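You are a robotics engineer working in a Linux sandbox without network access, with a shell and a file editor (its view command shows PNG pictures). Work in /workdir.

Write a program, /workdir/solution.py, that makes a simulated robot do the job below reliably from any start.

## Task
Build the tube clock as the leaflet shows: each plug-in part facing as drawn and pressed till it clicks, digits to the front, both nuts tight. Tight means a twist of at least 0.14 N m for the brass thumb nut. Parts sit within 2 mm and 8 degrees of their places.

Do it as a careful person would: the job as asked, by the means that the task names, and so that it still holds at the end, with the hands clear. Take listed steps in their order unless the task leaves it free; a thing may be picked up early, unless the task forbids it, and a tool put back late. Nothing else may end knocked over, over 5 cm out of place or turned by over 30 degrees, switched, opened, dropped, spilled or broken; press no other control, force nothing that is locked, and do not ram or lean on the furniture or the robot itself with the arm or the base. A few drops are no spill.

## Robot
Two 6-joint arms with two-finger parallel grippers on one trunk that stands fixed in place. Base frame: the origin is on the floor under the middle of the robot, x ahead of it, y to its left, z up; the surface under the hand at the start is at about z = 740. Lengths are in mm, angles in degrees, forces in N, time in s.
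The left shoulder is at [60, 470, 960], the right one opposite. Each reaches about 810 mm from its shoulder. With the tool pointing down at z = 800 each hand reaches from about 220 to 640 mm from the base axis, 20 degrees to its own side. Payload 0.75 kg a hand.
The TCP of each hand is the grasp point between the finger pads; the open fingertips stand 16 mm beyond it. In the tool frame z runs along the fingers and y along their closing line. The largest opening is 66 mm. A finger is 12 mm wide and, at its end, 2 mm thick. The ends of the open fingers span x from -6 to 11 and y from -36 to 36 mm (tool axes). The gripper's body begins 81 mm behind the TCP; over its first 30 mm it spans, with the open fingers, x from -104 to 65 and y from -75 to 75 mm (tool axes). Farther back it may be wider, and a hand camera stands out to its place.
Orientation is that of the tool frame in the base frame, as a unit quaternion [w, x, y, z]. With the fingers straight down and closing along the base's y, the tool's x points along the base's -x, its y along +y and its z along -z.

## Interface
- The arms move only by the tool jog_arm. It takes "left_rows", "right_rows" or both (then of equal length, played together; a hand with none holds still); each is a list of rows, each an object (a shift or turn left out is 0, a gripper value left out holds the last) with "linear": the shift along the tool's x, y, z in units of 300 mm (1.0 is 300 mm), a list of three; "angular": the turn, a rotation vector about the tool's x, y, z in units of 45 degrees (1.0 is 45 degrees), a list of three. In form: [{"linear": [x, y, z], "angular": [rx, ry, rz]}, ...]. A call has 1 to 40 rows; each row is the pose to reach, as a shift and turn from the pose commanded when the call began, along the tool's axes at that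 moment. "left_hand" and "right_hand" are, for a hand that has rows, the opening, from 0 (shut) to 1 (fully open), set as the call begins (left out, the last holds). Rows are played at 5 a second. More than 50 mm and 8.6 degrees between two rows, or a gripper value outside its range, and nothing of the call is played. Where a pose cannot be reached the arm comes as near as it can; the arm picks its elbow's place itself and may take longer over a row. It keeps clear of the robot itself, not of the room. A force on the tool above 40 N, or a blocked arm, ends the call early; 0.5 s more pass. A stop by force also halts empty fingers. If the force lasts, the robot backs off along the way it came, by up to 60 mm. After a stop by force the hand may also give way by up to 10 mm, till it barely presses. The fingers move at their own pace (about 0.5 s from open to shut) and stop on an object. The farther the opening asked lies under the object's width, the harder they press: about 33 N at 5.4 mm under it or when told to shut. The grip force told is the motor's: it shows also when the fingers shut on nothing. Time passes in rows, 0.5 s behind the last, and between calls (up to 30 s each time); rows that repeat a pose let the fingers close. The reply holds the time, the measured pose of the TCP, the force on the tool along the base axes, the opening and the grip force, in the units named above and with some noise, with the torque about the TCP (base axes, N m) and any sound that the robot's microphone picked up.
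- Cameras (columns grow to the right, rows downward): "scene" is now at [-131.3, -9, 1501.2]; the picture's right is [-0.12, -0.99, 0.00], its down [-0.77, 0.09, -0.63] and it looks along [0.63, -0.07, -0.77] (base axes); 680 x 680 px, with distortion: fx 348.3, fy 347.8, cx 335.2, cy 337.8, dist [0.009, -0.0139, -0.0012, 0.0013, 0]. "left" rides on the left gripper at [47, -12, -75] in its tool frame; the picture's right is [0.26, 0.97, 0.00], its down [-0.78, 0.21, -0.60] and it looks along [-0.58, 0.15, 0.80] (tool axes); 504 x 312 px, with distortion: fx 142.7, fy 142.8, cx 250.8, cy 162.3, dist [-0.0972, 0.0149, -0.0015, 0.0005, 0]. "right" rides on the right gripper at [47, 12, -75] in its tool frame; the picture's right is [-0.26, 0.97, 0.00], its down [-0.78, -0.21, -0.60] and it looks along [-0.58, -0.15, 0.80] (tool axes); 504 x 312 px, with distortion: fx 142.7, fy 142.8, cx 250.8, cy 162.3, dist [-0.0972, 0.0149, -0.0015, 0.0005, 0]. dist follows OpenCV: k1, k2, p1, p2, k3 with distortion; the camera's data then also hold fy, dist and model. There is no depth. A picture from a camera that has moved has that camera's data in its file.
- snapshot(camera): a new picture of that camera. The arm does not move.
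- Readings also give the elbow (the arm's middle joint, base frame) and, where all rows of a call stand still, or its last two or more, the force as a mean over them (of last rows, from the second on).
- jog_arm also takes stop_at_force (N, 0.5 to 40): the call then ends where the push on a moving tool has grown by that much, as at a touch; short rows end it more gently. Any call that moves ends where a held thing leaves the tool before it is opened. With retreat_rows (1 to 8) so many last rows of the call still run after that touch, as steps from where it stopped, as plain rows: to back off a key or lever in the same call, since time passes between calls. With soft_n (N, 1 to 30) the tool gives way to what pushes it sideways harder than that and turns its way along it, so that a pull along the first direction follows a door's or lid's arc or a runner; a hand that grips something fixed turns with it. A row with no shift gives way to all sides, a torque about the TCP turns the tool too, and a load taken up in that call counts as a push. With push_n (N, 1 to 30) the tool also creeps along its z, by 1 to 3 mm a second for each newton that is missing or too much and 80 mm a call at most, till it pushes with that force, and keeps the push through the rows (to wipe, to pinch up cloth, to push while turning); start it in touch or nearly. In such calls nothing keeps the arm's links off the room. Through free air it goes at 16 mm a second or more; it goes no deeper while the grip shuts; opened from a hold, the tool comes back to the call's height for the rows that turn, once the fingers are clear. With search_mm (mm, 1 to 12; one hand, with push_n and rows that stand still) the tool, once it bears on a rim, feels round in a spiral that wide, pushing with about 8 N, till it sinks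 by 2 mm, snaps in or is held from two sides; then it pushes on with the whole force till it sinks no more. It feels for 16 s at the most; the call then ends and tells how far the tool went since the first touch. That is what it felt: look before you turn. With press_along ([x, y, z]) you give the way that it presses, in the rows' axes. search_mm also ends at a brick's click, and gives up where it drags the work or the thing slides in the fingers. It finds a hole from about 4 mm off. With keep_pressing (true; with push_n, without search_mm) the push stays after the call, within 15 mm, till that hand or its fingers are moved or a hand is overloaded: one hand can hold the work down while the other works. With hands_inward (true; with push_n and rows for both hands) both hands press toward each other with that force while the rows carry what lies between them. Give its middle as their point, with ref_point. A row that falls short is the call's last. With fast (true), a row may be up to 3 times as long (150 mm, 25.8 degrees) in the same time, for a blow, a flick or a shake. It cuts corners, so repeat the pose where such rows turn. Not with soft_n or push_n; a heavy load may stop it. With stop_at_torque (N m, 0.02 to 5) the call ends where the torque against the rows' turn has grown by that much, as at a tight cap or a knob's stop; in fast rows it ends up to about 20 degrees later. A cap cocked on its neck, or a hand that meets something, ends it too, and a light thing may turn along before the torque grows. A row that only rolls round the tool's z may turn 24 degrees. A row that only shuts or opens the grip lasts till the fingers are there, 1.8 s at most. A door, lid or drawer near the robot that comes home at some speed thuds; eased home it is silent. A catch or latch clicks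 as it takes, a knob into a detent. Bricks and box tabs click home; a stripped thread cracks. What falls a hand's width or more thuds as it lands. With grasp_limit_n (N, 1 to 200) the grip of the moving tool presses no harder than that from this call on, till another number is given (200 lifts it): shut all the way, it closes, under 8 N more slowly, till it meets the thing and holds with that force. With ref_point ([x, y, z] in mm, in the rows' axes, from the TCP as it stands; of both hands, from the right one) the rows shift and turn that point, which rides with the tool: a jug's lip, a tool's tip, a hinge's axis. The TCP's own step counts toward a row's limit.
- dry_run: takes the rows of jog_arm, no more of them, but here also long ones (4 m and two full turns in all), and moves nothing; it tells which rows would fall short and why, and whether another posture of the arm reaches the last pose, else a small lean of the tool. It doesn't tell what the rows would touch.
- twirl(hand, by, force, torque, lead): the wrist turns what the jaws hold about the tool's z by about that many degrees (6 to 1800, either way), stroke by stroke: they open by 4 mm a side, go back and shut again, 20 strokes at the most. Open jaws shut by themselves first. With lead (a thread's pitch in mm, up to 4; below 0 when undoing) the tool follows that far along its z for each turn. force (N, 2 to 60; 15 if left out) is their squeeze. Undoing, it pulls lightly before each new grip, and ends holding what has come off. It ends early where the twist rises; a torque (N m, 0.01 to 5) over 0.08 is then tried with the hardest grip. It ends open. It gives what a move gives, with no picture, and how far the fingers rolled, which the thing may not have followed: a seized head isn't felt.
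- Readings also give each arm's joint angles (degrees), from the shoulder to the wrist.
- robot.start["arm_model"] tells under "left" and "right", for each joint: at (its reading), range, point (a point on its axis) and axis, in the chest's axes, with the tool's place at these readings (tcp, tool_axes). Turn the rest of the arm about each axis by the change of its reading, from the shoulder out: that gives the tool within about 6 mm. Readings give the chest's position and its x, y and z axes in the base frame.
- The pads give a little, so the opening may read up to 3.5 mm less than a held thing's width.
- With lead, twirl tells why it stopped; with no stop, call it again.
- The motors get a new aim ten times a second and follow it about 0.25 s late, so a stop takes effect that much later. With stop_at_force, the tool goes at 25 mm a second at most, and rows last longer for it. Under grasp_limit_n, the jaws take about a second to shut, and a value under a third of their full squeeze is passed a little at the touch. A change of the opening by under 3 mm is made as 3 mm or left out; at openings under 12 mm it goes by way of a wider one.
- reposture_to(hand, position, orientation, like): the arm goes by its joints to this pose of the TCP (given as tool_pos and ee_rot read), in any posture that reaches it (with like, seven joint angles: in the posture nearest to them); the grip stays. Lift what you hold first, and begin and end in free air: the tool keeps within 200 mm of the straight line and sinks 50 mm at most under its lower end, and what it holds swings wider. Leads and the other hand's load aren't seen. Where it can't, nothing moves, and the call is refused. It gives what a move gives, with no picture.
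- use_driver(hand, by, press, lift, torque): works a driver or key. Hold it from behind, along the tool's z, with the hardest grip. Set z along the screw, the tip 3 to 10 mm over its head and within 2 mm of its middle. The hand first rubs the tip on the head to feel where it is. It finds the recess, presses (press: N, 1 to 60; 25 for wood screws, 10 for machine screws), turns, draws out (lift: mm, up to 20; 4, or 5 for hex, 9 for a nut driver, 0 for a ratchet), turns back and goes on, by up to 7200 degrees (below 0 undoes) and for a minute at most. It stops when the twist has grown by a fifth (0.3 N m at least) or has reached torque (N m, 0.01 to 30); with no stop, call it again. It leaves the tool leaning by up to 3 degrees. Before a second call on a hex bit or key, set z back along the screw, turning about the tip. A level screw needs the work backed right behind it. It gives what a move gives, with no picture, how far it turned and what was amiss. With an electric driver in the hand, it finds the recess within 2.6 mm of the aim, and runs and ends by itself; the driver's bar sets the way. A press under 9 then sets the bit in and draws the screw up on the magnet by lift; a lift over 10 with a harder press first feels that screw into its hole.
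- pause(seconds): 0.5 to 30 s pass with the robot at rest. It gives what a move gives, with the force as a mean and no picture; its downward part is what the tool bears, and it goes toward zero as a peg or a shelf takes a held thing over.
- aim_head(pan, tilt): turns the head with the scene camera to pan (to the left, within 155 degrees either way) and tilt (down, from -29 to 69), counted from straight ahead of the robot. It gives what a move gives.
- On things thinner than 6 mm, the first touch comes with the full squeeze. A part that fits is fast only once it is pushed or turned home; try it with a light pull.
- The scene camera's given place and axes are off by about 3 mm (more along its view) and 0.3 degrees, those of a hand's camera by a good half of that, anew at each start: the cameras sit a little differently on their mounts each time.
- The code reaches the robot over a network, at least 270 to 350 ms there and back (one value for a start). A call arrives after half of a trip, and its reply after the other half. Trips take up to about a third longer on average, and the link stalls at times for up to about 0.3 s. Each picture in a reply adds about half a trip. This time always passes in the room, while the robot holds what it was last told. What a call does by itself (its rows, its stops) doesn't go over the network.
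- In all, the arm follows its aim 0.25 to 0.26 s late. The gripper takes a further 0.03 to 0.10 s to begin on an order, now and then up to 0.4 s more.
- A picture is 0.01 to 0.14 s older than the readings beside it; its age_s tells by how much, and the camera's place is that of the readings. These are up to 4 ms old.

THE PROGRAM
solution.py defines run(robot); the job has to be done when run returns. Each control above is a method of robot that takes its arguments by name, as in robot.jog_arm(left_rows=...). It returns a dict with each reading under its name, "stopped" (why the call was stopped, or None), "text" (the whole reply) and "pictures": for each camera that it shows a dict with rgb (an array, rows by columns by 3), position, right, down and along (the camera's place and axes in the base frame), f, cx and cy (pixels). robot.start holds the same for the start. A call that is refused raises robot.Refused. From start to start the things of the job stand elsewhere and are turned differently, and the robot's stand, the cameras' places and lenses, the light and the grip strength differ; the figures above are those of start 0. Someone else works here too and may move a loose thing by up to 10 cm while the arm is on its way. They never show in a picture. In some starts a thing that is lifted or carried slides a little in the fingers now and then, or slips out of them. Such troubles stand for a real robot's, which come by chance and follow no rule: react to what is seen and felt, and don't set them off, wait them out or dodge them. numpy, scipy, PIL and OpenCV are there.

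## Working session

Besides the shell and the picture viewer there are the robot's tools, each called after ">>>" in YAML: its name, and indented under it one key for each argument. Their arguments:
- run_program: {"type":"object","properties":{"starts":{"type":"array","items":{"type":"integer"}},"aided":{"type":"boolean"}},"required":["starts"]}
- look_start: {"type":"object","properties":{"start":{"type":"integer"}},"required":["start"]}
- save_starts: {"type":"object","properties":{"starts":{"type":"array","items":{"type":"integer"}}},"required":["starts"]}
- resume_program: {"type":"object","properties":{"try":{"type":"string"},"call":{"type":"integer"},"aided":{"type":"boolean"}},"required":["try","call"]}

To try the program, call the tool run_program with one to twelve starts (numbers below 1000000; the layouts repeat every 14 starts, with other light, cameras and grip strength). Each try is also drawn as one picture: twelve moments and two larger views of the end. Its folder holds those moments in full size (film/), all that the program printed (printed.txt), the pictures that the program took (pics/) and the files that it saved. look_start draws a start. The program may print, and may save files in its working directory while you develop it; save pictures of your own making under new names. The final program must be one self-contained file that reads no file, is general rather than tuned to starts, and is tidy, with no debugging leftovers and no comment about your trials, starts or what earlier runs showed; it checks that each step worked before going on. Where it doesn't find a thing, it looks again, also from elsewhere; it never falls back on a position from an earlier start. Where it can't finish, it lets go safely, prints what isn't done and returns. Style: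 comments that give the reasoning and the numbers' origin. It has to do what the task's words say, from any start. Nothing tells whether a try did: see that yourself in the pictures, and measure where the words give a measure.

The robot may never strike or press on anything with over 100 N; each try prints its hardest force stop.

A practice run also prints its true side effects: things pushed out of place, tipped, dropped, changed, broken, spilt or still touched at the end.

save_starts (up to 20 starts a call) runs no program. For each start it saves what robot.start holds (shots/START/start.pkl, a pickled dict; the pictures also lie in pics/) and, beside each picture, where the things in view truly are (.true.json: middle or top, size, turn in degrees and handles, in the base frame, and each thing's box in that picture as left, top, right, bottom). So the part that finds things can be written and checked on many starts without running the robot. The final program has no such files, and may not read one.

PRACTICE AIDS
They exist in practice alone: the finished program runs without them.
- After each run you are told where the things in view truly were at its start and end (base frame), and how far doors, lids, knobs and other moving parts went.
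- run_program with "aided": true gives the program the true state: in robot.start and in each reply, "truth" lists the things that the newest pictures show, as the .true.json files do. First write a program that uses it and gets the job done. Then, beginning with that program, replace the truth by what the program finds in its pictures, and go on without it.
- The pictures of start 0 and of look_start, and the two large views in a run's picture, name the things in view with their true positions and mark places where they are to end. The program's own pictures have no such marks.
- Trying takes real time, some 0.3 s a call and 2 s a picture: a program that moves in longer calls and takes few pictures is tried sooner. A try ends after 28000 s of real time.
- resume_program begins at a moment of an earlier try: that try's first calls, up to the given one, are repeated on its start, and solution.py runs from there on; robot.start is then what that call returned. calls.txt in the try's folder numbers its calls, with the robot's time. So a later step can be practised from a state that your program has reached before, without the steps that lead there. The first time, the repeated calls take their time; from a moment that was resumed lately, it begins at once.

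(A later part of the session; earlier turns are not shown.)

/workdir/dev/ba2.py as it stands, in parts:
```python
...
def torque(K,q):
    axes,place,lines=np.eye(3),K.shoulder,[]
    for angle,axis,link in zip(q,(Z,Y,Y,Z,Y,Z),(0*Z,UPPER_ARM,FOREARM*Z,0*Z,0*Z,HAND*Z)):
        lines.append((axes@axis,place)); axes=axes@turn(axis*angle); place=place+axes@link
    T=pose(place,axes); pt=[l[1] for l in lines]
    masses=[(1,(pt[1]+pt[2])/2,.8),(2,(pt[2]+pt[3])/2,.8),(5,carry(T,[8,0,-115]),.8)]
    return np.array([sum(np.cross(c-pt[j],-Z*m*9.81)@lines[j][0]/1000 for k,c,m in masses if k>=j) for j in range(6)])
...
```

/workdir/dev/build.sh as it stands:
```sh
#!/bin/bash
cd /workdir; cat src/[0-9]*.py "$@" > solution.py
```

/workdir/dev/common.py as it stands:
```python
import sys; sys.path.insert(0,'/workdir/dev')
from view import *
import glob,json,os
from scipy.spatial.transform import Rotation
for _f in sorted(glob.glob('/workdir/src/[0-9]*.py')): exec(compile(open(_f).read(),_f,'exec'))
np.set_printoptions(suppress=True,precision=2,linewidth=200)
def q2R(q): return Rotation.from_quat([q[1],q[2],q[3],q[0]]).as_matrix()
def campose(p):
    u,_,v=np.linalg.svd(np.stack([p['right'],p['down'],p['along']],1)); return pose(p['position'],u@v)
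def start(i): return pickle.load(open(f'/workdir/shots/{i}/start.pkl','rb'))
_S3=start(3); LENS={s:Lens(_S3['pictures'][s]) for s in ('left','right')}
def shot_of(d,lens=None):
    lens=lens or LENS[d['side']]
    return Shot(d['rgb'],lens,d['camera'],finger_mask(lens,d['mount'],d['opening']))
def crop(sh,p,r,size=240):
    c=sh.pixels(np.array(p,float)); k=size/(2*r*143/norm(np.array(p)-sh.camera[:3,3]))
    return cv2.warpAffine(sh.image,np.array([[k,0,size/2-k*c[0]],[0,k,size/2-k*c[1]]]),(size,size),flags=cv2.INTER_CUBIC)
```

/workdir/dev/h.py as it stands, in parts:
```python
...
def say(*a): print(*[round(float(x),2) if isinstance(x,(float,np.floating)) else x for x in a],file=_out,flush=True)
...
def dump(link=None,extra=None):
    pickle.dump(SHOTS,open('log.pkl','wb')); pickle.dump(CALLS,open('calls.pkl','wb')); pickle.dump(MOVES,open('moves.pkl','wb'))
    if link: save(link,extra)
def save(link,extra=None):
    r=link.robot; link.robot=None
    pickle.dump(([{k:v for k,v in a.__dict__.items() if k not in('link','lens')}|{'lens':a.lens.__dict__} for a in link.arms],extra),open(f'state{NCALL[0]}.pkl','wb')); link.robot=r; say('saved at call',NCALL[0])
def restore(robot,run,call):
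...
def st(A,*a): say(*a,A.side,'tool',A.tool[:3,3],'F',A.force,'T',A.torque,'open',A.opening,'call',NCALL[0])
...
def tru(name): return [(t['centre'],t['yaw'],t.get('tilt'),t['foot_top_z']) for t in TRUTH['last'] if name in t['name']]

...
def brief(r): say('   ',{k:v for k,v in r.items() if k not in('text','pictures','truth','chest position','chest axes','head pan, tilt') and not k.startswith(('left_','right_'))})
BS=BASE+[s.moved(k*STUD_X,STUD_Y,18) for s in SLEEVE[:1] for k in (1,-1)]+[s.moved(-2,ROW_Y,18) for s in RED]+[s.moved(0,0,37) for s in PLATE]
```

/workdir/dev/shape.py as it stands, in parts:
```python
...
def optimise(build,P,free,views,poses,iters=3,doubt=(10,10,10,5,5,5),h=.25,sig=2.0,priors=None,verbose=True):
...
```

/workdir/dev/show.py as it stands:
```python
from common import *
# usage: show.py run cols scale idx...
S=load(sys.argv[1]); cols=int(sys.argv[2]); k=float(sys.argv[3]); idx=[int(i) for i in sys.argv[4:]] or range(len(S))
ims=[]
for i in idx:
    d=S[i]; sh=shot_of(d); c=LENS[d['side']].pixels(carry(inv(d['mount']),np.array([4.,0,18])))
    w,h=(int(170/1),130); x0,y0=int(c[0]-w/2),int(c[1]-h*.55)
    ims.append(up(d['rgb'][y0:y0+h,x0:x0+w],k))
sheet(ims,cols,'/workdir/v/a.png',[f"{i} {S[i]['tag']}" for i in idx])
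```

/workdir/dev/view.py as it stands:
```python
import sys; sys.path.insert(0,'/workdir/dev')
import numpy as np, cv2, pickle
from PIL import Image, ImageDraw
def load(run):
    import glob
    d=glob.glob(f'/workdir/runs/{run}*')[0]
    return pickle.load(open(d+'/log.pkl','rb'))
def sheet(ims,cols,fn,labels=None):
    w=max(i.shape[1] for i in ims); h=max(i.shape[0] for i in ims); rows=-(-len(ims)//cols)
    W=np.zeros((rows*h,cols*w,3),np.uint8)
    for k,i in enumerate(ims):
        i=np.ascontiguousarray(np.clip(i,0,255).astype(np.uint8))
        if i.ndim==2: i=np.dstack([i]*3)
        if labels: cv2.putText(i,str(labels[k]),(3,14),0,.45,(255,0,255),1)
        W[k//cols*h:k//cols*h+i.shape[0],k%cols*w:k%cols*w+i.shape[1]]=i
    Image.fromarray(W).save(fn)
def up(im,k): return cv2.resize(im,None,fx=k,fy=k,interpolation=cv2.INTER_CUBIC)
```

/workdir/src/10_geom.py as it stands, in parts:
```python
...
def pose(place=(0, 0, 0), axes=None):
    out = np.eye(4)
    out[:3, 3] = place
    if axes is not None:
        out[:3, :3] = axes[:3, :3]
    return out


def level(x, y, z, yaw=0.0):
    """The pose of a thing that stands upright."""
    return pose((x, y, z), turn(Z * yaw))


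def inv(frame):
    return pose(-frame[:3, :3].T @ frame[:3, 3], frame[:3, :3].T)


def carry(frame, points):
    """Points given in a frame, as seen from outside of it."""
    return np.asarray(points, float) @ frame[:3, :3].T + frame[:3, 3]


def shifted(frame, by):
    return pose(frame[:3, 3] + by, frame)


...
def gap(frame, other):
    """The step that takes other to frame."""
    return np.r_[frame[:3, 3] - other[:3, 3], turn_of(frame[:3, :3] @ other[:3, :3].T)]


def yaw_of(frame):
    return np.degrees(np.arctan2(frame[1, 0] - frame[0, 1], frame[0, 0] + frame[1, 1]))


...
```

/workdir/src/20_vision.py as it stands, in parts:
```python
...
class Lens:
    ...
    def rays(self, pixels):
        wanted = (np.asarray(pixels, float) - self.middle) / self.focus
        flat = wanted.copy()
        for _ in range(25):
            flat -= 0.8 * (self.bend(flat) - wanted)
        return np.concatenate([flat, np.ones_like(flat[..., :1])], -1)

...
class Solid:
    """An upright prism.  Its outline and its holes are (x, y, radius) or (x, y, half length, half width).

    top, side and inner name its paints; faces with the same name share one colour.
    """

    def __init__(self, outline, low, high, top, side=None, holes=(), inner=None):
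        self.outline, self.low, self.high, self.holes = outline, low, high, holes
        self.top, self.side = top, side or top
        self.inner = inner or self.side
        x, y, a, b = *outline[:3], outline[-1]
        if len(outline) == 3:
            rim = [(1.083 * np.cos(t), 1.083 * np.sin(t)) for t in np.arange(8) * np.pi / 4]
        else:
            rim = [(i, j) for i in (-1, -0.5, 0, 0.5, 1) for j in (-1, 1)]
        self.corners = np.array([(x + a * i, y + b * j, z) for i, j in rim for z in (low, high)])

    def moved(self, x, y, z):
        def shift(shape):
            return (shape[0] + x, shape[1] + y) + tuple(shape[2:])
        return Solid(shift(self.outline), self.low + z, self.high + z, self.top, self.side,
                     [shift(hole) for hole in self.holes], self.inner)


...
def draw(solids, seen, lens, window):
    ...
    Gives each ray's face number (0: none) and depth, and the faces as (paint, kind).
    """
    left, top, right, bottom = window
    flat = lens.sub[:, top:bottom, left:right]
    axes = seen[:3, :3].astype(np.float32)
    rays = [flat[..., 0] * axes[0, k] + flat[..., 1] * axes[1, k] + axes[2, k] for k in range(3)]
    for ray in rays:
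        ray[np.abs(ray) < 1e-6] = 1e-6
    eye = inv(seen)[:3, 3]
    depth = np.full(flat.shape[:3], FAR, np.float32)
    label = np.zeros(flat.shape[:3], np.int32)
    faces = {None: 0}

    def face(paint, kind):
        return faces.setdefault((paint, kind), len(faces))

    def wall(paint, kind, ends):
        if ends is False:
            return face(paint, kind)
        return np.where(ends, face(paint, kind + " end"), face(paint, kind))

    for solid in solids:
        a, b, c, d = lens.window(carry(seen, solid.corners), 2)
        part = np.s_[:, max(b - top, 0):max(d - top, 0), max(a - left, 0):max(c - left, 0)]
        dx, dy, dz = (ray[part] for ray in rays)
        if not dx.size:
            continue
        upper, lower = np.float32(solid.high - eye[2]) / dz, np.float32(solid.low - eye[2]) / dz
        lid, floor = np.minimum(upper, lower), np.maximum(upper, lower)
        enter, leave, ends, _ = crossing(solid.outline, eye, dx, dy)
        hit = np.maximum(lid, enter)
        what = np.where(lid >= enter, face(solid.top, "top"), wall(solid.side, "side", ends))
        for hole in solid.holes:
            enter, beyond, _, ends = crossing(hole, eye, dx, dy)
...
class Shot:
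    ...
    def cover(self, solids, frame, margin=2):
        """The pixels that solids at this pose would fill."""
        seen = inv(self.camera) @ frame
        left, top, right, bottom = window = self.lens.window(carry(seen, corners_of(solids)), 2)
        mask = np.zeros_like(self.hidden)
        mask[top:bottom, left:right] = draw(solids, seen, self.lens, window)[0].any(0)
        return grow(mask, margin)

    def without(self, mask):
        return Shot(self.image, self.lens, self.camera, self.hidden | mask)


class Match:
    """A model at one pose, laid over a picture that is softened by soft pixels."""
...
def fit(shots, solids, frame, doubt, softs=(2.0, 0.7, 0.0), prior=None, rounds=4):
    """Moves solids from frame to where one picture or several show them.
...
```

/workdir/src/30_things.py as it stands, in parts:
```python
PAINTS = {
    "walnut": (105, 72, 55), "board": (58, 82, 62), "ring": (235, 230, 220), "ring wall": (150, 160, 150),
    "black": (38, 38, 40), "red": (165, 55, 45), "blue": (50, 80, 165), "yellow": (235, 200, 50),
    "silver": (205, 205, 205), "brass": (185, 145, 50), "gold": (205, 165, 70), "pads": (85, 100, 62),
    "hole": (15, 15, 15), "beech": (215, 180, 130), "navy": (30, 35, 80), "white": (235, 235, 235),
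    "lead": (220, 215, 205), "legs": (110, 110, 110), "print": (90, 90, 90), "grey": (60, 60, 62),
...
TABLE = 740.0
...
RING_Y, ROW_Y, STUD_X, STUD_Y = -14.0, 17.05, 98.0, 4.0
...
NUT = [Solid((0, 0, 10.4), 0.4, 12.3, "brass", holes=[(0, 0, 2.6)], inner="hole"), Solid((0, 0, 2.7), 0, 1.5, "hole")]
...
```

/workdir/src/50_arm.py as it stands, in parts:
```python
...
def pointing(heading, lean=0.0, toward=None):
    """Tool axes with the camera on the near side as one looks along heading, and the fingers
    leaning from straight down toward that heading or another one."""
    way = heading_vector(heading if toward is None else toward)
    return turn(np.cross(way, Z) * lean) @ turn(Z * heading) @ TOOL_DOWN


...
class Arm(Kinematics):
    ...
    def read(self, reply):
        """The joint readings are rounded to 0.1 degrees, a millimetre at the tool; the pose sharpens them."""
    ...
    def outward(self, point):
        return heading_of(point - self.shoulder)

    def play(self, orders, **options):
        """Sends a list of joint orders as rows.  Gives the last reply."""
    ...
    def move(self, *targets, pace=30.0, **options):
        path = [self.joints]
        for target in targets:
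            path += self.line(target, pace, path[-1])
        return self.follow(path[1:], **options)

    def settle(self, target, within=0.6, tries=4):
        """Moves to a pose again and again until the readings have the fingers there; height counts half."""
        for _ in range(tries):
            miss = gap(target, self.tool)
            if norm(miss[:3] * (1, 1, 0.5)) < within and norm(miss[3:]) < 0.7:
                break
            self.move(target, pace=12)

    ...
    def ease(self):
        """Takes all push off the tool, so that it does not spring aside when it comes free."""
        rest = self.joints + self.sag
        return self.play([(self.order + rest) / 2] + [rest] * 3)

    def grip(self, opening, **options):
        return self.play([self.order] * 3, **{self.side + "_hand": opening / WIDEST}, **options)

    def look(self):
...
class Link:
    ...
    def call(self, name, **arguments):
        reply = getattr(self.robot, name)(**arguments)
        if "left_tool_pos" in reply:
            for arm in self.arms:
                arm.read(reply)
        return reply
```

```bash
cd /workdir; cat runs/021_start3/out.txt; cd dev; python show.py 021 6 1.4
```

```text
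  see nut 0 score 0.88 shown 1.0 moved [-0.21  1.64  0.29  0.09 -0.29 -0.  ]
  see nut 1 score 0.86 shown 1.0 moved [ 0.17 -0.21 -0.73 -0.05 -0.34 -0.  ]
down [ 1.65 -0.14  0.98 -0.07 -0.35  0.05] right tool [ 593.56 -335.36  759.98] F [ 0.9 -0.5  0. ] T [ 0.03 -0.1   0.03] open 34.8 call 339
shut right tool [ 593.   -334.45  760.1 ] F [-0.6 -1.2  0. ] T [-0.01 -0.12  0.01] open 19.1 call 340
up right tool [ 591.9  -334.49  795.27] F [ 6.5  1.1 -2.1] T [-0.02  0.12  0.01] open 19.1 call 341
  see nut held 2 score 0.67 shown 0.83 moved [ 1.41 -0.39 -1.53 -0.04 -1.36  0.  ]
in hand [-0.12 -0.28  2.27  0.55 -1.03  0.17]
axis [ 1.87 -0.59  1.53] H [ 0.88 -0.28 21.27]
  over 3 base 0.87 0.27 base moved [-0.36  0.2   0.82  0.35  0.11 -0.31] rel [ 2.43  0.82 25.25  0.15 -0.82  0.54]
  over 4 base 0.88 0.26 base moved [ 0.53  0.13 -0.24 -0.04  0.27 -0.26] rel [ 0.97  0.89  6.9   0.3  -0.17  0.55]
  over 5 base 0.87 0.26 base moved [-0.29  0.28 -0.3  -0.05 -0.05  0.01] rel [ 1.24  0.31  6.09 -0.16  0.03  0.01]
[([315.0, -142.0, 801.0], -77.0, 2, [794.0, 808.0]), ([668.0, -280.0, 746.0], -100.0, 0, [740.0, 753.0])] [([314.0, -42.0, 764.0], -91.0, 0, [740.0, 789.0])]
saved at call 351
down right tool [ 317.06 -138.19  810.32] F [-2.7 -2.9  6.2] T [0.05 0.02 0.05] open 19.1 call 352
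  over 6 base 0.84 0.26 base moved [ 0.24 -0.09  0.24  0.24  0.08 -0.03] rel [ 0.58  1.48  0.36  0.3   0.01 -0.06]
[([317.0, -142.0, 795.0], -77.0, 1, [789.0, 802.0]), ([668.0, -280.0, 746.0], -100.0, 0, [740.0, 753.0])] [([314.0, -42.0, 764.0], -91.0, 0, [740.0, 789.0])]
   new key the right tool went since the first touch [-1.1, 3.0, -4.6]
   call 354 jog_arm stopped in row 3 (right hand): it sank and bears again, or is held from two sides; the commanded pose is now the measured one []
    {'stopped': 'stopped in row 3 (right hand): it sank and bears again, or is held from two sides; the commanded pose is now the measured one', 't': 699.1, "right joints allow a turn about the tool's z of": [170.0, -170.0], 'the right tool went since the first touch': [-1.1, 3.0, -4.6], 'stopped in row 3 (right hand)': 'it sank and bears again, or is held from two sides; the commanded pose is now the measured one', 'short': True}
search right tool [ 316.24 -134.6   805.91] F [-1.2 -1.6  3.9] T [ 0.01 -0.11  0.01] open 19.1 call 354
  over 7 base 0.8 0.27 base moved [ 0.14  0.42  0.11  0.1  -0.01  0.04] rel [-2.73  0.69 -4.25  0.33 -0.09  0.11]
[([316.0, -138.0, 791.0], -77.0, 0, [784.0, 797.0]), ([668.0, -280.0, 746.0], -100.0, 0, [740.0, 753.0])] [([314.0, -41.0, 764.0], -91.0, 0, [740.0, 789.0])]
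saved at call 355
   new key fingers rolled 360.0
   new key strokes 4
    {'stopped': None, 't': 726.9, 'fingers rolled': 360.0, 'strokes': 4}
twirl [ 52.77  28.17 101.65  -1.09  50.64  -3.18] right tool [ 316.62 -134.71  805.71] F [1.1 1.8 0.5] T [-0.07  0.09 -0.01] open 31.4 call 356
[([315.0, -140.0, 790.0], -75.0, 0, [783.0, 796.0]), ([668.0, -280.0, 746.0], -100.0, 0, [740.0, 753.0])] [([314.0, -43.0, 764.0], -92.0, 0, [740.0, 789.0])]
    {'stopped': None, 't': 763.2, 'fingers rolled': 360.0, 'strokes': 4}
twirl [ 52.44  27.68 102.3   -0.88  50.3   -4.68] right tool [ 316.88 -137.36  806.77] F [-0.3  0.5  1. ] T [-0.09  0.04  0.01] open 51.4 call 358
[([317.0, -140.0, 789.0], -74.0, 0, [783.0, 796.0]), ([668.0, -280.0, 746.0], -100.0, 0, [740.0, 753.0])] [([315.0, -43.0, 764.0], -91.0, 0, [740.0, 789.0])]
    {'stopped': None, 't': 792.3, 'fingers rolled': 360.0, 'strokes': 4}
twirl [ 52.4   27.74 102.48  -1.01  50.15  -5.22] right tool [ 316.83 -138.5   805.56] F [ 1.1  0.6 -0.7] T [-0.02  0.05  0.02] open 31.3 call 360
[([318.0, -140.0, 788.0], -73.0, 0, [782.0, 795.0]), ([668.0, -280.0, 746.0], -100.0, 0, [740.0, 753.0])] [([315.0, -43.0, 764.0], -91.0, 0, [740.0, 789.0])]
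    {'stopped': None, 't': 820.1, 'fingers rolled': 360.0, 'strokes': 4}
twirl [ 52.53  27.68 102.86  -0.75  49.9   -5.68] right tool [ 314.58 -138.75  804.49] F [-1.  -1.3 -0.3] T [ 0.08 -0.02 -0.01] open 31.3 call 362
[([316.0, -140.0, 788.0], -72.0, 0, [781.0, 794.0]), ([668.0, -280.0, 746.0], -100.0, 0, [740.0, 753.0])] [([314.0, -43.0, 764.0], -91.0, 0, [740.0, 789.0])]
saved at call 363
```

```bash
cd /workdir; cat > dev/e14.py <<'EOF'
def run(robot):
    link,(T,B)=restore(robot,'021',363); L,R=link.arms
    for k in range(3):
        r=link.call('twirl',hand='right',by=1080,lead=.75,torque=.22); brief(r); st(R,'twirl',R.joints); R.look('tw'); say(tru('nut'),tru('base'))
        if r['fingers rolled']<1000: break
    say(r['text'][-500:])
    save(link,(T,B))
    R.order=R.joints+R.sag
    R.grip(0); st(R,'grip',R.joints); R.look('g'); say(tru('nut'),tru('base'))
    for k in range(10):
        r=R.play([R.order+np.eye(6)[5]*1.5]*4); st(R,'turn',k,R.joints[5],r.get('heard')); 
        if k%2: R.look('g'); say(tru('nut'),tru('base'))
    R.ease(); R.grip(32)
    dump(link,(T,B))
EOF
dev/build.sh /workdir/dev/h.py /workdir/dev/e14.py
```

```text
(no output)
```

>>> resume_program:
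  try: "021_start3"
  call: 363
  aided: true

```text
start 3: the program ran to its end; ended at 892 s after 21 calls; force stops 0; side effects: none; picture: runs/022_start3/film.png
truly, at the start (base frame, mm): clock base middle [342.0, 34.0, 764.0], turned -97.0 degrees; gold cover plate middle [581.0, -183.0, 753.0], turned -87.0 degrees; black sleeve middle [531.0, -321.0, 749.0], turned -61.0 degrees; black sleeve middle [402.0, -107.0, 749.0], turned -158.0 degrees; controller chip middle [601.0, -464.0, 744.0], turned -64.0 degrees; red power module middle [513.0, -164.0, 748.0], turned 82.0 degrees; blue timer module middle [401.0, -186.0, 746.0], turned -144.0 degrees; brass thumb nut middle [591.0, -337.0, 746.0], turned -116.0 degrees; brass thumb nut middle [668.0, -280.0, 746.0], turned -100.0 degrees; digit tube middle [472.0, 145.0, 778.0], turned -83.0 degrees; digit tube middle [471.0, 99.0, 778.0], turned -105.0 degrees; digit tube middle [470.0, 53.0, 778.0], turned -66.0 degrees; digit tube middle [524.0, 144.0, 778.0], turned -96.0 degrees; digit tube middle [523.0, 98.0, 778.0], turned -79.0 degrees; digit tube middle [522.0, 52.0, 778.0], turned -119.0 degrees; tube rack middle [497.0, 99.0, 748.0], turned -91.0 degrees
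truly, at the end (base frame, mm): clock base middle [322.0, -33.0, 764.0], turned -88.0 degrees; gold cover plate middle [322.0, -33.0, 778.0], turned -88.0 degrees; black sleeve middle [322.0, 64.0, 767.0], turned -24.0 degrees; controller chip middle [601.0, -464.0, 744.0], turned -64.0 degrees; brass thumb nut middle [329.0, -130.0, 786.0], turned -93.0 degrees; brass thumb nut middle [668.0, -280.0, 746.0], turned -100.0 degrees; digit tube middle [472.0, 145.0, 778.0], turned -83.0 degrees; digit tube middle [471.0, 99.0, 778.0], turned -105.0 degrees; digit tube middle [470.0, 53.0, 778.0], turned -66.0 degrees; digit tube middle [524.0, 144.0, 778.0], turned -96.0 degrees; digit tube middle [523.0, 98.0, 778.0], turned -79.0 degrees; digit tube middle [522.0, 52.0, 778.0], turned -119.0 degrees; cover rest middle [580.0, -183.0, 746.0], turned -87.0 degrees; tube rack middle [497.0, 99.0, 748.0], turned -91.0 degrees; green solder spool middle [542.0, 340.0, 754.0], turned -75.0 degrees; brown shipping carton right bottom flap middle [457.0, 640.0, 744.0], turned to -0.0 degrees (shut 90.0, open 0.0)
truly, parts that move: brown shipping carton right bottom flap turns from 90 (shut) to 0 (open) degrees: -0 at the start, -0 to -0 on the way, -0 at the end
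```

```bash
cd /workdir; cat runs/022_start3/out.txt
```

```text
   call 364 twirl the grip shut on nothing []
    {'stopped': 'the grip shut on nothing', 't': 867.1, 'fingers rolled': 802.0, 'strokes': 6}
twirl [ 52.69  28.42 102.32  -0.39  49.38  22.48] right tool [ 315.94 -135.08  801.29] F [0.5 1.1 1.2] T [-0.08  0.09 -0.01] open 0.0 call 364
[([668.0, -280.0, 746.0], -100.0, 0, [740.0, 753.0])] [([322.0, -33.0, 764.0], -88.0, 0, [740.0, 789.0])]
.0, 800.0]
right_ee_rot: [0.001, -0.263, 0.965, -0.002]
right_wrist_force: [0.5, 1.1, 1.2]
right_mean force: [1.07, 1.36, 0.68]
right_torque: [-0.08, 0.09, -0.01]
right_opening: 0.0
right_grip_force: 22.6
right_joint angles: [52.7, 28.4, 0.0, 102.3, -0.4, 49.4, 22.5]
right_elbow: [177.9, -315.0, 1195.9]
chest position: [-0.1, 0.0, 960.0]
chest axes: [[1.0, 0.0, 0.0], [0.0, 1.0, 0.0], [0.0, 0.0, 1.0]]
head pan, tilt: [-12.5, 55.4]
fingers rolled: 802.0
strokes: 6
stopped: the grip shut on nothing
saved at call 365
grip [ 52.7   28.41 102.37  -0.42  49.36  22.49] right tool [ 315.8  -135.35  801.1 ] F [1.  0.4 0.8] T [-0.06  0.08  0.  ] open 0.0 call 366
[([668.0, -280.0, 746.0], -100.0, 0, [740.0, 753.0])] [([322.0, -33.0, 764.0], -88.0, 0, [740.0, 789.0])]
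turn 0 23.59 None right tool [ 314.84 -136.19  801.32] F [-1.6 -1.8  1. ] T [ 0.04 -0.05  0.01] open 0.0 call 368
turn 1 25.21 None right tool [ 315.19 -135.96  801.24] F [0.5 0.  0.4] T [-0.07  0.09  0.  ] open 0.0 call 369
[([668.0, -280.0, 746.0], -100.0, 0, [740.0, 753.0])] [([322.0, -33.0, 764.0], -88.0, 0, [740.0, 789.0])]
turn 2 26.58 None right tool [ 315.41 -135.7   800.91] F [0.  0.5 0.9] T [-0.07  0.11 -0.02] open 0.0 call 371
turn 3 28.2 None right tool [ 315.72 -136.27  800.77] F [-0.7 -2.   0.7] T [ 0.07 -0.02 -0.01] open 0.0 call 372
[([668.0, -280.0, 746.0], -100.0, 0, [740.0, 753.0])] [([322.0, -33.0, 764.0], -88.0, 0, [740.0, 789.0])]
turn 4 29.72 None right tool [ 315.09 -136.49  800.62] F [-1.4 -2.1  0.4] T [ 0.12 -0.12  0.03] open 0.0 call 374
turn 5 31.23 None right tool [ 315.33 -136.25  800.54] F [0.5 0.7 0.7] T [-0.08  0.09 -0.01] open 0.0 call 375
[([668.0, -280.0, 746.0], -100.0, 0, [740.0, 753.0])] [([322.0, -33.0, 764.0], -88.0, 0, [740.0, 789.0])]
turn 6 32.73 None right tool [ 315.36 -136.3   800.45] F [0.  0.  0.5] T [-0.08  0.1   0.01] open 0.0 call 377
turn 7 34.24 None right tool [ 315.39 -136.35  800.37] F [0.4 0.6 0.5] T [-0.09  0.    0.  ] open 0.0 call 378
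[([668.0, -280.0, 746.0], -100.0, 0, [740.0, 753.0])] [([322.0, -33.0, 764.0], -88.0, 0, [740.0, 789.0])]
turn 8 35.71 None right tool [ 315.47 -136.39  800.35] F [0.5 0.4 0.7] T [-0.04  0.04  0.  ] open 0.0 call 380
turn 9 37.14 None right tool [ 315.51 -136.45  800.27] F [ 0.6  0.6 -0.2] T [-0.08  0.07  0.02] open 0.0 call 381
[([668.0, -280.0, 746.0], -100.0, 0, [740.0, 753.0])] [([322.0, -33.0, 764.0], -88.0, 0, [740.0, 789.0])]
saved at call 384
```

```bash
cd /workdir; cat > dev/e15.py <<'EOF'
def run(robot):
    link,(T,B)=restore(robot,'021',363); L,R=link.arms; B=level(314,-42,TABLE,-91)
    R.order=R.joints+R.sag; R.unsure[:,0,0]+=.3
    R.grip(32); R.move(shifted(R.tool,Z*20),pace=5); foot=41.5
    def nut(): return carry(B,(STUD_X,STUD_Y,foot))
    def at(spin,h=1.5): return pose(nut()+Z*(17+h),pointing(R.outward(nut())-spin))@pose((-3.5,0,0))
    def lookb():
        sh=R.look('b'); m=fit(sh,BS+[s.moved(STUD_X,STUD_Y,foot) for s in NUT],B,(3,3,1,.1,.1,2),(1.5,.7,0)); say('  base',m.score,m.shown,gap(m.frame,B),tru('nut'),tru('base')); return m.frame
    done=False
    for k in range(5):
        R.move(at(-130,20 if k==0 else 3)); B=lookb(); R.move(at(-130),pace=4); R.settle(at(-130),.8,2); st(R,'at',R.joints[5],gap(R.tool,at(-130)))
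        R.grip(0); st(R,'shut'); 
        o=R.order.copy(); r=R.play([o+np.eye(6)[5]*7.5*(i+1) for i in range(34)],stop_at_torque=.06); st(R,'turned',R.joints[5]); B=lookb()
        if r['stopped']:
            save(link,(T,B))
            for i in range(14):
                r=R.play([R.order+np.eye(6)[5]*2.5]*4); st(R,'turn',i,R.joints[5],R.order[5]-R.joints[5],r.get('heard'))
                if i%2: B=lookb()
                if R.torque[2]>.3: break
            done=True
        R.ease(); R.grip(32); foot-=.5
        if done: break
    dump(link,(T,B))
EOF
dev/build.sh /workdir/dev/h.py /workdir/dev/e15.py
```

```text
(no output)
```

>>> resume_program:
  try: "021_start3"
  call: 363
  aided: true

```text
start 3: the program ran to its end; ended at 933 s after 54 calls; force stops 0; side effects: none; picture: runs/023_start3/film.png
truly, at the start (base frame, mm): clock base middle [342.0, 34.0, 764.0], turned -97.0 degrees; gold cover plate middle [581.0, -183.0, 753.0], turned -87.0 degrees; black sleeve middle [531.0, -321.0, 749.0], turned -61.0 degrees; black sleeve middle [402.0, -107.0, 749.0], turned -158.0 degrees; controller chip middle [601.0, -464.0, 744.0], turned -64.0 degrees; red power module middle [513.0, -164.0, 748.0], turned 82.0 degrees; blue timer module middle [401.0, -186.0, 746.0], turned -144.0 degrees; brass thumb nut middle [591.0, -337.0, 746.0], turned -116.0 degrees; brass thumb nut middle [668.0, -280.0, 746.0], turned -100.0 degrees; digit tube middle [472.0, 145.0, 778.0], turned -83.0 degrees; digit tube middle [471.0, 99.0, 778.0], turned -105.0 degrees; digit tube middle [470.0, 53.0, 778.0], turned -66.0 degrees; digit tube middle [524.0, 144.0, 778.0], turned -96.0 degrees; digit tube middle [523.0, 98.0, 778.0],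 turned -79.0 degrees; digit tube middle [522.0, 52.0, 778.0], turned -119.0 degrees; tube rack middle [497.0, 99.0, 748.0], turned -91.0 degrees
truly, at the end (base frame, mm): clock base middle [315.0, -42.0, 764.0], turned -95.0 degrees; gold cover plate middle [315.0, -42.0, 778.0], turned -95.0 degrees; black sleeve middle [328.0, 55.0, 767.0], turned -31.0 degrees; round buzzer middle [660.0, -221.0, 746.0], turned 159.0 degrees; brass thumb nut middle [310.0, -139.0, 786.0], turned -108.0 degrees; brass thumb nut middle [668.0, -280.0, 746.0], turned -100.0 degrees; digit tube middle [472.0, 145.0, 778.0], turned -83.0 degrees; digit tube middle [471.0, 99.0, 778.0], turned -105.0 degrees; digit tube middle [470.0, 53.0, 778.0], turned -66.0 degrees; digit tube middle [524.0, 144.0, 778.0], turned -96.0 degrees; digit tube middle [523.0, 98.0, 778.0], turned -79.0 degrees; digit tube middle [522.0, 52.0, 778.0], turned -119.0 degrees; cover rest middle [580.0, -183.0, 746.0], turned -87.0 degrees; tube rack middle [497.0, 99.0, 748.0], turned -91.0 degrees; green solder spool middle [542.0, 340.0, 754.0], turned -75.0 degrees; brown shipping carton right bottom flap middle [457.0, 640.0, 744.0], turned to -0.0 degrees (shut 90.0, open 0.0)
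truly, parts that move: brown shipping carton right bottom flap turns from 90 (shut) to 0 (open) degrees: -0 at the start, -0 to -0 on the way, -0 at the end
```

```bash
cd /workdir; sed 's/, (\[668.0, -280.0, 746.0\], -100.0, 0, \[740.0, 753.0\])//' runs/023_start3/out.txt
```

```text
  base 0.61 0.92 [ 0.8   1.5  -0.43 -0.18 -1.37 -0.67] [([316.0, -138.0, 788.0], -71.0, 0, [781.0, 794.0])] [([314.0, -41.0, 764.0], -92.0, 0, [740.0, 789.0])]
at -125.1 [ 0.08 -0.04  0.02  0.02  0.01  0.13] right tool [ 311.53 -138.62  799.93] F [ 1.3  1.2 -0.3] T [-0.09  0.08  0.04] open 31.4 call 369
shut right tool [ 311.74 -138.63  799.92] F [0.7 1.2 0.4] T [-0.17  0.03  0.04] open 19.1 call 370
turned 129.8 right tool [ 314.96 -140.41  800.1 ] F [ 0.  -0.7  0.1] T [-0.06 -0.06  0.03] open 19.1 call 371
  base 0.63 0.94 [-0.25  0.08  0.14  0.24  0.81 -0.44] [([315.0, -138.0, 788.0], 34.0, 0, [781.0, 794.0])] [([314.0, -41.0, 765.0], -92.0, 0, [740.0, 790.0])]
  base 0.58 0.86 [ 0.46 -0.38 -0.01 -0.29 -0.95  0.2 ] [([315.0, -138.0, 787.0], 34.0, 0, [781.0, 794.0])] [([314.0, -41.0, 764.0], -92.0, 0, [740.0, 789.0])]
at -124.93 [-0.04  0.3   0.3   0.07 -0.08  0.07] right tool [ 311.13 -138.55  799.92] F [1.6 1.2 0. ] T [-0.09  0.02  0.  ] open 32.1 call 380
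shut right tool [ 311.11 -138.74  799.96] F [-0.1  1.2 -0.4] T [ 0.1  -0.03 -0.02] open 19.5 call 381
turned 129.74 right tool [ 313.38 -140.32  799.53] F [-0.3 -1.5  0. ] T [-0.04 -0.04  0.05] open 19.5 call 382
  base 0.62 0.94 [-0.9   0.54 -0.1   0.41  0.78 -0.6 ] [([314.0, -139.0, 787.0], 140.0, 0, [780.0, 793.0])] [([313.0, -41.0, 765.0], -92.0, 0, [740.0, 789.0])]
  base 0.6 0.87 [ 0.45 -0.68  0.31 -0.4  -0.78  0.13] [([314.0, -139.0, 786.0], 140.0, 0, [780.0, 793.0])] [([314.0, -41.0, 764.0], -92.0, 0, [740.0, 789.0])]
at -125.18 [ 0.64  0.13 -0.    0.05  0.03  0.13] right tool [ 310.57 -138.87  799.31] F [ 1.1  0.2 -1.6] T [ 0.11 -0.05 -0.05] open 32.5 call 391
shut right tool [ 310.38 -138.89  799.38] F [ 0.3  1.4 -0.6] T [ 0.08 -0.05 -0.04] open 19.1 call 392
   call 393 jog_arm stopped in row 30 (right hand): the torque grew by the amount asked; the commanded pose is now the measured one []
turned 90.59 right tool [ 313.22 -139.33  799.21] F [1.4 0.9 0.9] T [-0.02  0.05 -0.04] open 19.1 call 393
  base 0.75 0.95 [-1.61  0.11 -0.46  0.63  1.34 -0.39] [([313.0, -139.0, 786.0], -76.0, 0, [780.0, 793.0])] [([313.0, -42.0, 764.0], -93.0, 0, [740.0, 789.0])]
saved at call 394
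turn 0 92.09 1.01 None right tool [ 313.17 -139.33  799.1 ] F [0.7 1.3 0.2] T [ 0.08 -0.03  0.07] open 19.1 call 395
turn 1 94.71 0.89 None right tool [ 313.04 -139.43  799.09] F [ 0.   0.  -0.1] T [0.03 0.03 0.09] open 19.1 call 396
  base 0.73 0.95 [ 0.01  0.13 -0.19  0.1   0.14 -0.07] [([312.0, -139.0, 786.0], -81.0, 0, [779.0, 792.0])] [([313.0, -42.0, 764.0], -93.0, 0, [740.0, 789.0])]
turn 2 97.09 1.0 None right tool [ 313.01 -139.5   799.09] F [ 0.   0.1 -0.4] T [0.   0.03 0.06] open 19.1 call 398
turn 3 99.63 0.96 None right tool [ 313.03 -139.66  799.09] F [0.2 0.3 0.4] T [0.   0.07 0.04] open 19.1 call 399
  base 0.71 0.95 [ 0.12  0.01 -0.04  0.16 -0.05 -0.05] [([312.0, -139.0, 786.0], -86.0, 0, [779.0, 792.0])] [([313.0, -42.0, 764.0], -93.0, 0, [740.0, 789.0])]
turn 4 102.0 1.1 None right tool [ 312.89 -139.71  799.13] F [0.4 0.8 0.1] T [0.04 0.04 0.12] open 19.1 call 401
turn 5 104.41 1.18 None right tool [ 312.86 -139.8   799.13] F [-0.4 -0.5 -0.7] T [0.01 0.03 0.06] open 19.1 call 402
  base 0.67 0.95 [-0.11 -0.06  0.51  0.06  0.2  -0.08] [([312.0, -139.0, 786.0], -90.0, 0, [779.0, 792.0])] [([313.0, -42.0, 764.0], -93.0, 0, [740.0, 789.0])]
turn 6 106.83 1.26 None right tool [ 312.83 -139.9   799.12] F [1.8 0.1 0. ] T [0.04 0.07 0.1 ] open 19.1 call 404
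turn 7 109.38 1.22 None right tool [ 312.66 -139.96  799.11] F [ 0.6  0.3 -0.7] T [0.   0.12 0.13] open 19.1 call 405
  base 0.68 0.94 [-0.02 -0.28 -0.36 -0.21  0.22 -0.07] [([312.0, -139.0, 786.0], -95.0, 0, [779.0, 792.0])] [([313.0, -42.0, 764.0], -93.0, 0, [740.0, 789.0])]
turn 8 111.8 1.3 None right tool [ 312.67 -140.02  799.12] F [ 0.2  0.6 -0.3] T [0.02 0.09 0.19] open 19.1 call 407
turn 9 114.25 1.34 None right tool [ 312.6  -140.09  799.12] F [-0.1 -0.7 -0.1] T [0.07 0.   0.16] open 19.1 call 408
  base 0.68 0.94 [ 0.27  0.1   0.13 -0.07 -0.06 -0.08] [([312.0, -139.0, 786.0], -100.0, 0, [779.0, 792.0])] [([313.0, -42.0, 764.0], -93.0, 0, [740.0, 789.0])]
turn 10 116.73 1.37 None right tool [ 310.94 -139.5   799.17] F [-0.5  0.1 -1.3] T [0.01 0.05 0.14] open 19.1 call 410
turn 11 118.64 1.96 None right tool [ 310.93 -139.45  799.09] F [0.5 0.9 4.5] T [-0.15  0.16  0.21] open 19.1 call 411
  base 0.7 0.94 [-0.07  0.31 -0.37 -0.12 -0.05 -0.8 ] [([311.0, -139.0, 786.0], -103.0, 0, [779.0, 792.0])] [([313.0, -42.0, 764.0], -94.0, 0, [740.0, 789.0])]
turn 12 121.4 1.69 None right tool [ 310.78 -139.47  799.18] F [-2.7 -1.6  0.3] T [ 0.08 -0.03  0.17] open 19.1 call 413
turn 13 124.21 1.39 None right tool [ 310.45 -139.46  799.15] F [-1.4 -2.2 -0.2] T [ 0.11 -0.05  0.17] open 19.2 call 414
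  base 0.64 0.94 [ 2.32  0.   -0.11 -0.02 -0.04 -1.53] [([311.0, -138.0, 786.0], -107.0, 0, [779.0, 792.0])] [([315.0, -41.0, 764.0], -95.0, 0, [740.0, 789.0])]
saved at call 417
```

```bash
cd /workdir/dev; python - <<'EOF'
from common import *
S=load('012'); ims=[]
for i in range(62,74):
    d=S[i]; sh=shot_of(d); print(i,d['tag'],d['side'],d['camera'][:3,3],d['camera'][:3,2])
    ims.append(crop(sh,(497,99,775),75,400))
sheet(ims,4,'/workdir/v/a.png',list(range(62,74)))
EOF
```

```text
62 tube left [395.55 145.61 841.95] [ 0.98  0.17 -0.05]
63 tube left [467.53 104.26 861.18] [-0.09  0.87 -0.49]
64 tube left [432.   199.47 852.83] [ 0.34 -0.89 -0.31]
65 tube left [512.78 224.27 816.96] [-0.56 -0.81  0.19]
66 tube left [399.73   9.81 843.56] [ 0.94  0.33 -0.07]
67 tube left [387.73  95.18 841.82] [ 0.83 -0.54 -0.12]
68 tube left [452.62 104.59 857.86] [-0.07 -0.86 -0.51]
69 tube left [495.1   93.29 866.29] [-0.56 -0.69 -0.46]
70 rack left [444.32  24.21 868.23] [ 0.29  0.92 -0.27]
71 rack left [457.55  92.23 904.97] [ 0.69  0.35 -0.63]
72 rack left [417.79 148.92 860.43] [ 0.44 -0.82 -0.36]
73 rack left [502.78 166.78 896.12] [ 0.32 -0.65 -0.69]
```

View /workdir/v/a.png

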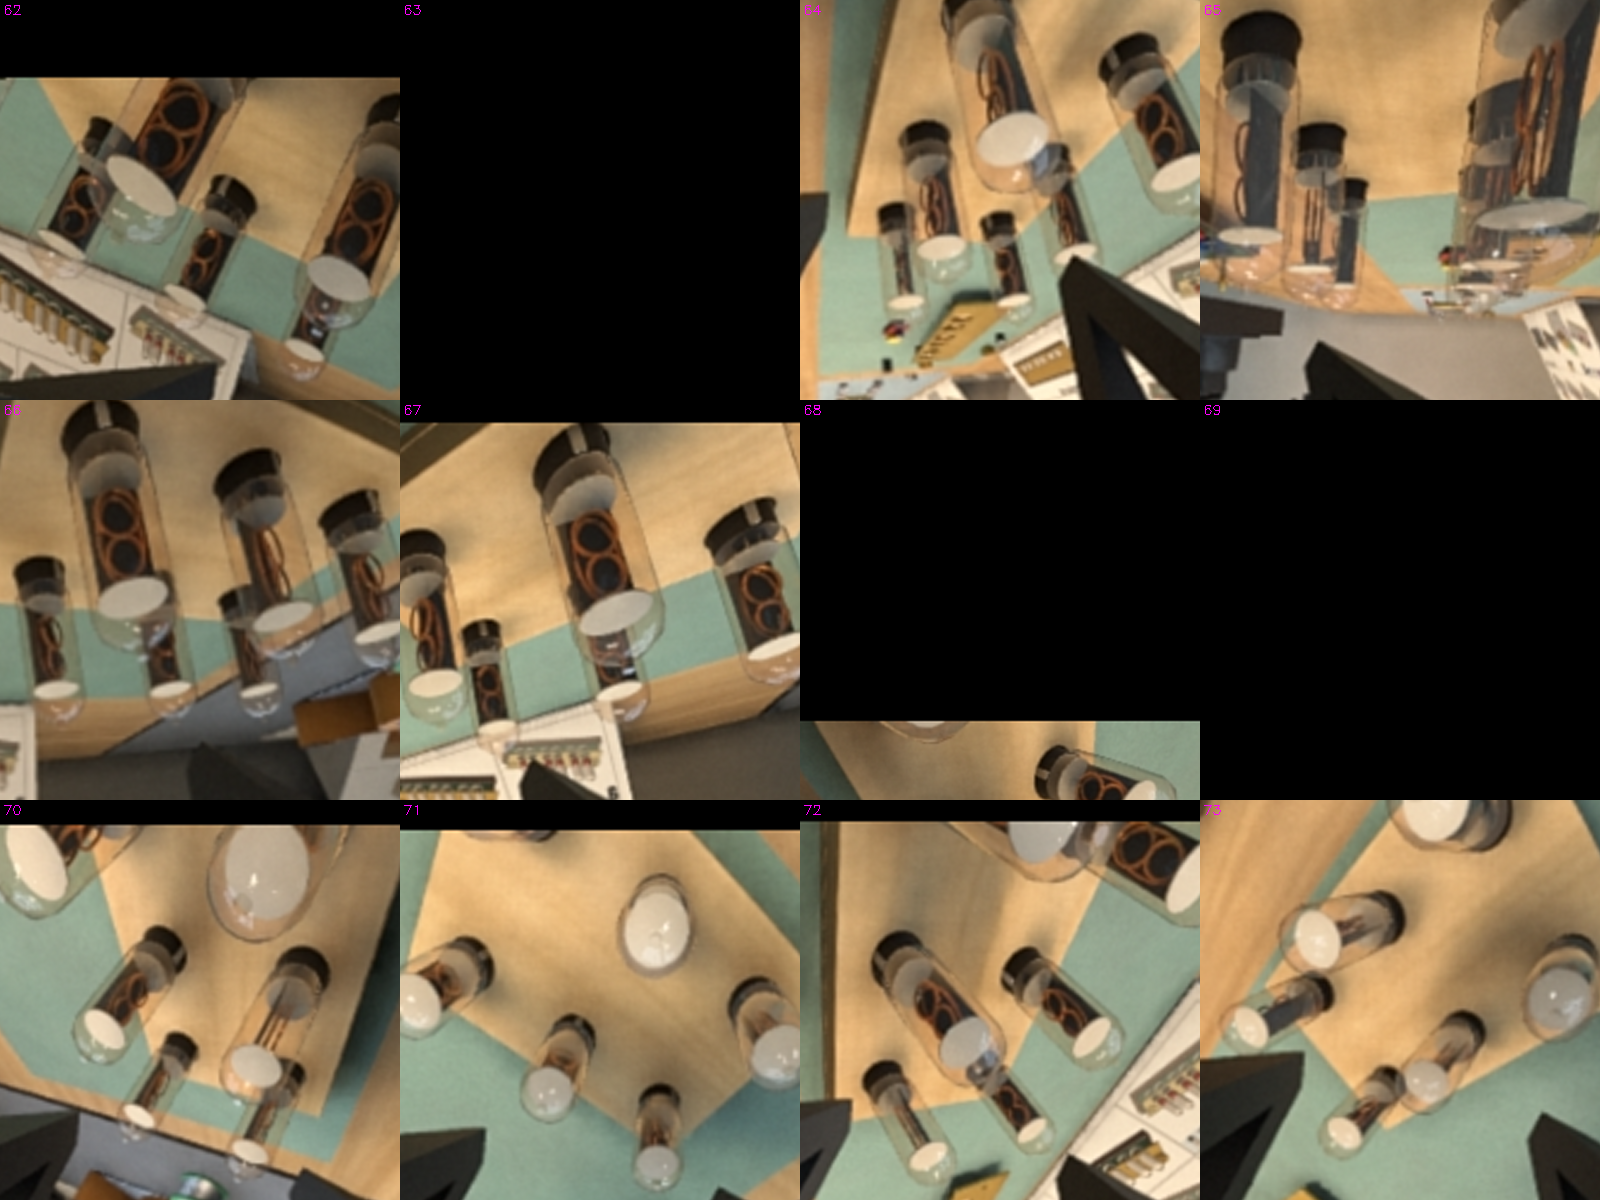

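```bash
cd /workdir; python - <<'EOF'
s=open('src/20_vision.py').read()
s=s.replace('''    top, side and inner name its paints; faces with the same name share one colour.
    """

    def __init__(self, outline, low, high, top, side=None, holes=(), inner=None):
        self.outline, self.low, self.high, self.holes = outline, low, high, holes
''','''    top, side and inner name its paints; faces with the same name share one colour.
    A lying one has y and z swapped.
    """

    def __init__(self, outline, low, high, top, side=None, holes=(), inner=None, lying=False):
        self.outline, self.low, self.high, self.holes = outline, low, high, holes
        self.order = [0, 2, 1] if lying else [0, 1, 2]
''')
s=s.replace("for i, j in rim for z in (low, high)])\n","for i, j in rim for z in (low, high)])[:, self.order]\n")
s=s.replace('''    def moved(self, x, y, z):
''','''    def moved(self, *by):
        x, y, z = np.take(by, self.order)

''')
s=s.replace("[shift(hole) for hole in self.holes], self.inner)","[shift(hole) for hole in self.holes], self.inner, self.order[1] == 2)")
s=s.replace("    eye = inv(seen)[:3, 3]\n","")
s=s.replace("""        dx, dy, dz = (ray[part] for ray in rays)
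""","""        dx, dy, dz = (rays[k][part] for k in solid.order)
        eye = inv(seen)[solid.order, 3]
""")
open('src/20_vision.py','w').write(s)
EOF
cd dev; cat > tube.py <<'EOF'
from common import *
from shape import optimise
PAINTS.update(stripe=(200,190,170),screen=(50,48,52),disc=(130,125,115),copper=(170,95,50),cap=(200,190,175))
def tube(p):
    return [Solid((0,0,p['r']),12,p['h'],'disc','black'),Solid((0,-p['r'],p['sw'],.25),12,p['sh'],'stripe'),
      Solid((0,0,p['dr']),p['dz']-.6,p['dz'],'disc'),Solid((0,p['py'],p['pw'],p['pt']),p['p0'],p['p1'],'screen'),
      Solid((0,p['z1'],p['r1']),p['y8']-p['t'],p['y8']+p['t'],'copper',holes=[(0,p['z1'],p['r1']-p['w'])],lying=True),
      Solid((0,p['z2'],p['r2']),p['y8']-p['t'],p['y8']+p['t'],'copper',holes=[(0,p['z2'],p['r2']-p['w'])],lying=True),
      *[Solid((s*p['ox'],p['oy'],.4,.4),p['o0'],p['o1'],'orange') for s in (1,-1)],
      Solid((0,0,p['cr']),p['cz']-.6,p['cz'],'cap')]
P0=dict(r=8.5,h=18,sw=1.2,sh=18,dr=6.5,dz=22,py=2.5,pw=5.5,pt=.4,p0=24,p1=53,z1=33,r1=5,z2=43,r2=4.5,y8=-2.5,t=.4,w=1,ox=4.6,oy=0,o0=32,o1=44,cr=7,cz=55)
TUBES=[(472,145,-83),(471,99,-105),(470,53,-66),(524,144,-96),(523,98,-79),(522,52,-119)]
if __name__=='__main__':
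    S=load('012'); V=[];Fs=[]
    for i,k in [(66,2),(66,1),(66,5),(67,1),(67,2),(64,0),(64,1),(64,3),(64,4),(62,0),(70,1),(70,4),(72,1),(72,4),(65,3),(65,0)]:
        d=dict(S[i]); d['camera']=shifted(d['camera'],Z*4.5); sh=shot_of(d); F=level(*TUBES[k][:2],745,TUBES[k][2])
        for j,t in enumerate(TUBES):
            if j!=k: sh=sh.without(sh.cover(tube(P0),level(*t[:2],745,t[2]),2))
        m=fit(sh,tube(P0),F,(3,3,3,.1,.1,.3),(3,2,1,0),rounds=6); print(i,k,round(m.score,2),round(m.shown,2),gap(m.frame,F))
        if m.shown>.6: V.append(sh); Fs.append(m.frame)
    P,Fs=optimise(tube,P0,[k for k in P0 if k not in('r',)],V,Fs,iters=8,doubt=(3,3,3,.3,.3,.5),h=.2,verbose=True)
    ims=[]
    for sh,F in zip(V,Fs):
        m=Match(sh,tube(P),F); print(round(m.score,3),F[:3,3],yaw_of(F))
        k=200/max(m.image.shape[:2]); ims+=[cv2.resize(x,None,fx=k,fy=k,interpolation=cv2.INTER_CUBIC) for x in (m.image,m.drawn)]
    sheet(ims,8,'/workdir/v/a.png')
EOF
export OMP_NUM_THREADS=1 OPENBLAS_NUM_THREADS=1; time python tube.py
```

```text
66 2 0.49 0.87 [-3.83  0.09  2.88  0.36  0.03 -0.16]
66 1 0.57 0.96 [-2.05 -0.04  1.6   0.04 -0.02 -0.09]
66 5 0.73 1.0 [-3.72  0.03  1.5   0.14  0.   -0.15]
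67 1 0.4 0.77 [-4.62  0.73  3.44  0.03 -0.07 -0.13]
67 2 0.6 1.0 [-4.06  2.39  2.17 -0.07 -0.05  0.01]
64 0 0.5 0.98 [-0.72  3.66  2.8  -0.14 -0.   -0.03]
64 1 0.67 1.0 [-0.66  4.03  2.07 -0.04 -0.    0.05]
64 3 0.67 1.0 [-1.76  2.99  2.54 -0.12 -0.08  0.26]
64 4 0.63 0.9 [ 0.34  1.78  0.86  0.   -0.01  0.06]
62 0 0.53 0.77 [-5.51  1.04  4.41 -0.26 -0.12  0.02]
70 1 0.66 0.9 [-1.04 -0.04  1.36  0.06  0.18  0.03]
70 4 0.7 1.0 [-2.69 -1.2   2.07  0.25  0.04 -0.22]
72 1 0.57 0.98 [-2.2   2.48  3.2  -0.25  0.03  0.22]
72 4 0.68 1.0 [-3.2   1.73  2.85 -0.13 -0.03  0.14]
65 3 0.66 0.83 [ 0.23  0.61 -0.36 -0.22  0.02  0.29]
65 0 0.58 1.0 [ 0.78  4.33  0.67 -0.05  0.14  1.  ]
score 0.604 step 0.54
score 0.642 step 0.48
score 0.672 step 0.53
score 0.698 step 0.59
score 0.719 step 0.53
score 0.735 step 0.37
score 0.746 step 0.31
score 0.752 step 0.31
{'h': 20.23, 'sw': 1.28, 'sh': 19.81, 'dr': 6.24, 'dz': 23.02, 'py': 2.57, 'pw': 6.11, 'pt': 0.31, 'p0': 26.16, 'p1': 54.41, 'z1': 34.27, 'r1': 4.41, 'z2': 45.04, 'r2': 3.59, 'y8': -2.1, 't': 0.48, 'w': 0.32, 'ox': 4.28, 'oy': 0.38, 'o0': 33.7, 'o1': 45.93, 'cr': 7.5, 'cz': 55.28}
sd>0.1 {'p1': 0.15, 'o0': 0.13}
0.744 [466.45  53.53 747.37] -66.14814694275913
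0.743 [468.77  99.21 746.3 ] -105.3388186063437
0.811 [518.52  52.26 746.19] -119.39798965100603
0.685 [467.05 100.01 747.63] -104.37235086480867
0.755 [466.18  55.21 746.71] -65.9372011057821
0.735 [471.48 148.43 747.03] -82.7053063116568
0.76 [470.25 102.93 746.59] -105.36022845181199
0.781 [522.   146.98 747.55] -95.7818248452347
0.73 [522.58  99.76 745.55] -79.48374159546854
0.784 [467.63 145.91 747.73] -84.13783096156125
0.79 [469.68  98.64 746.64] -106.46201035248731
0.805 [520.29  96.97 746.7 ] -79.08788665176405
0.757 [468.71 101.25 748.04] -105.97596300651358
0.784 [519.65  99.69 747.68] -79.51567830090876
0.694 [523.77 145.49 744.45] -96.89329604287656
0.703 [472.44 148.68 745.12] -82.71986185968821
real	0m50.426s
user	0m49.673s
sys	0m0.330s
```

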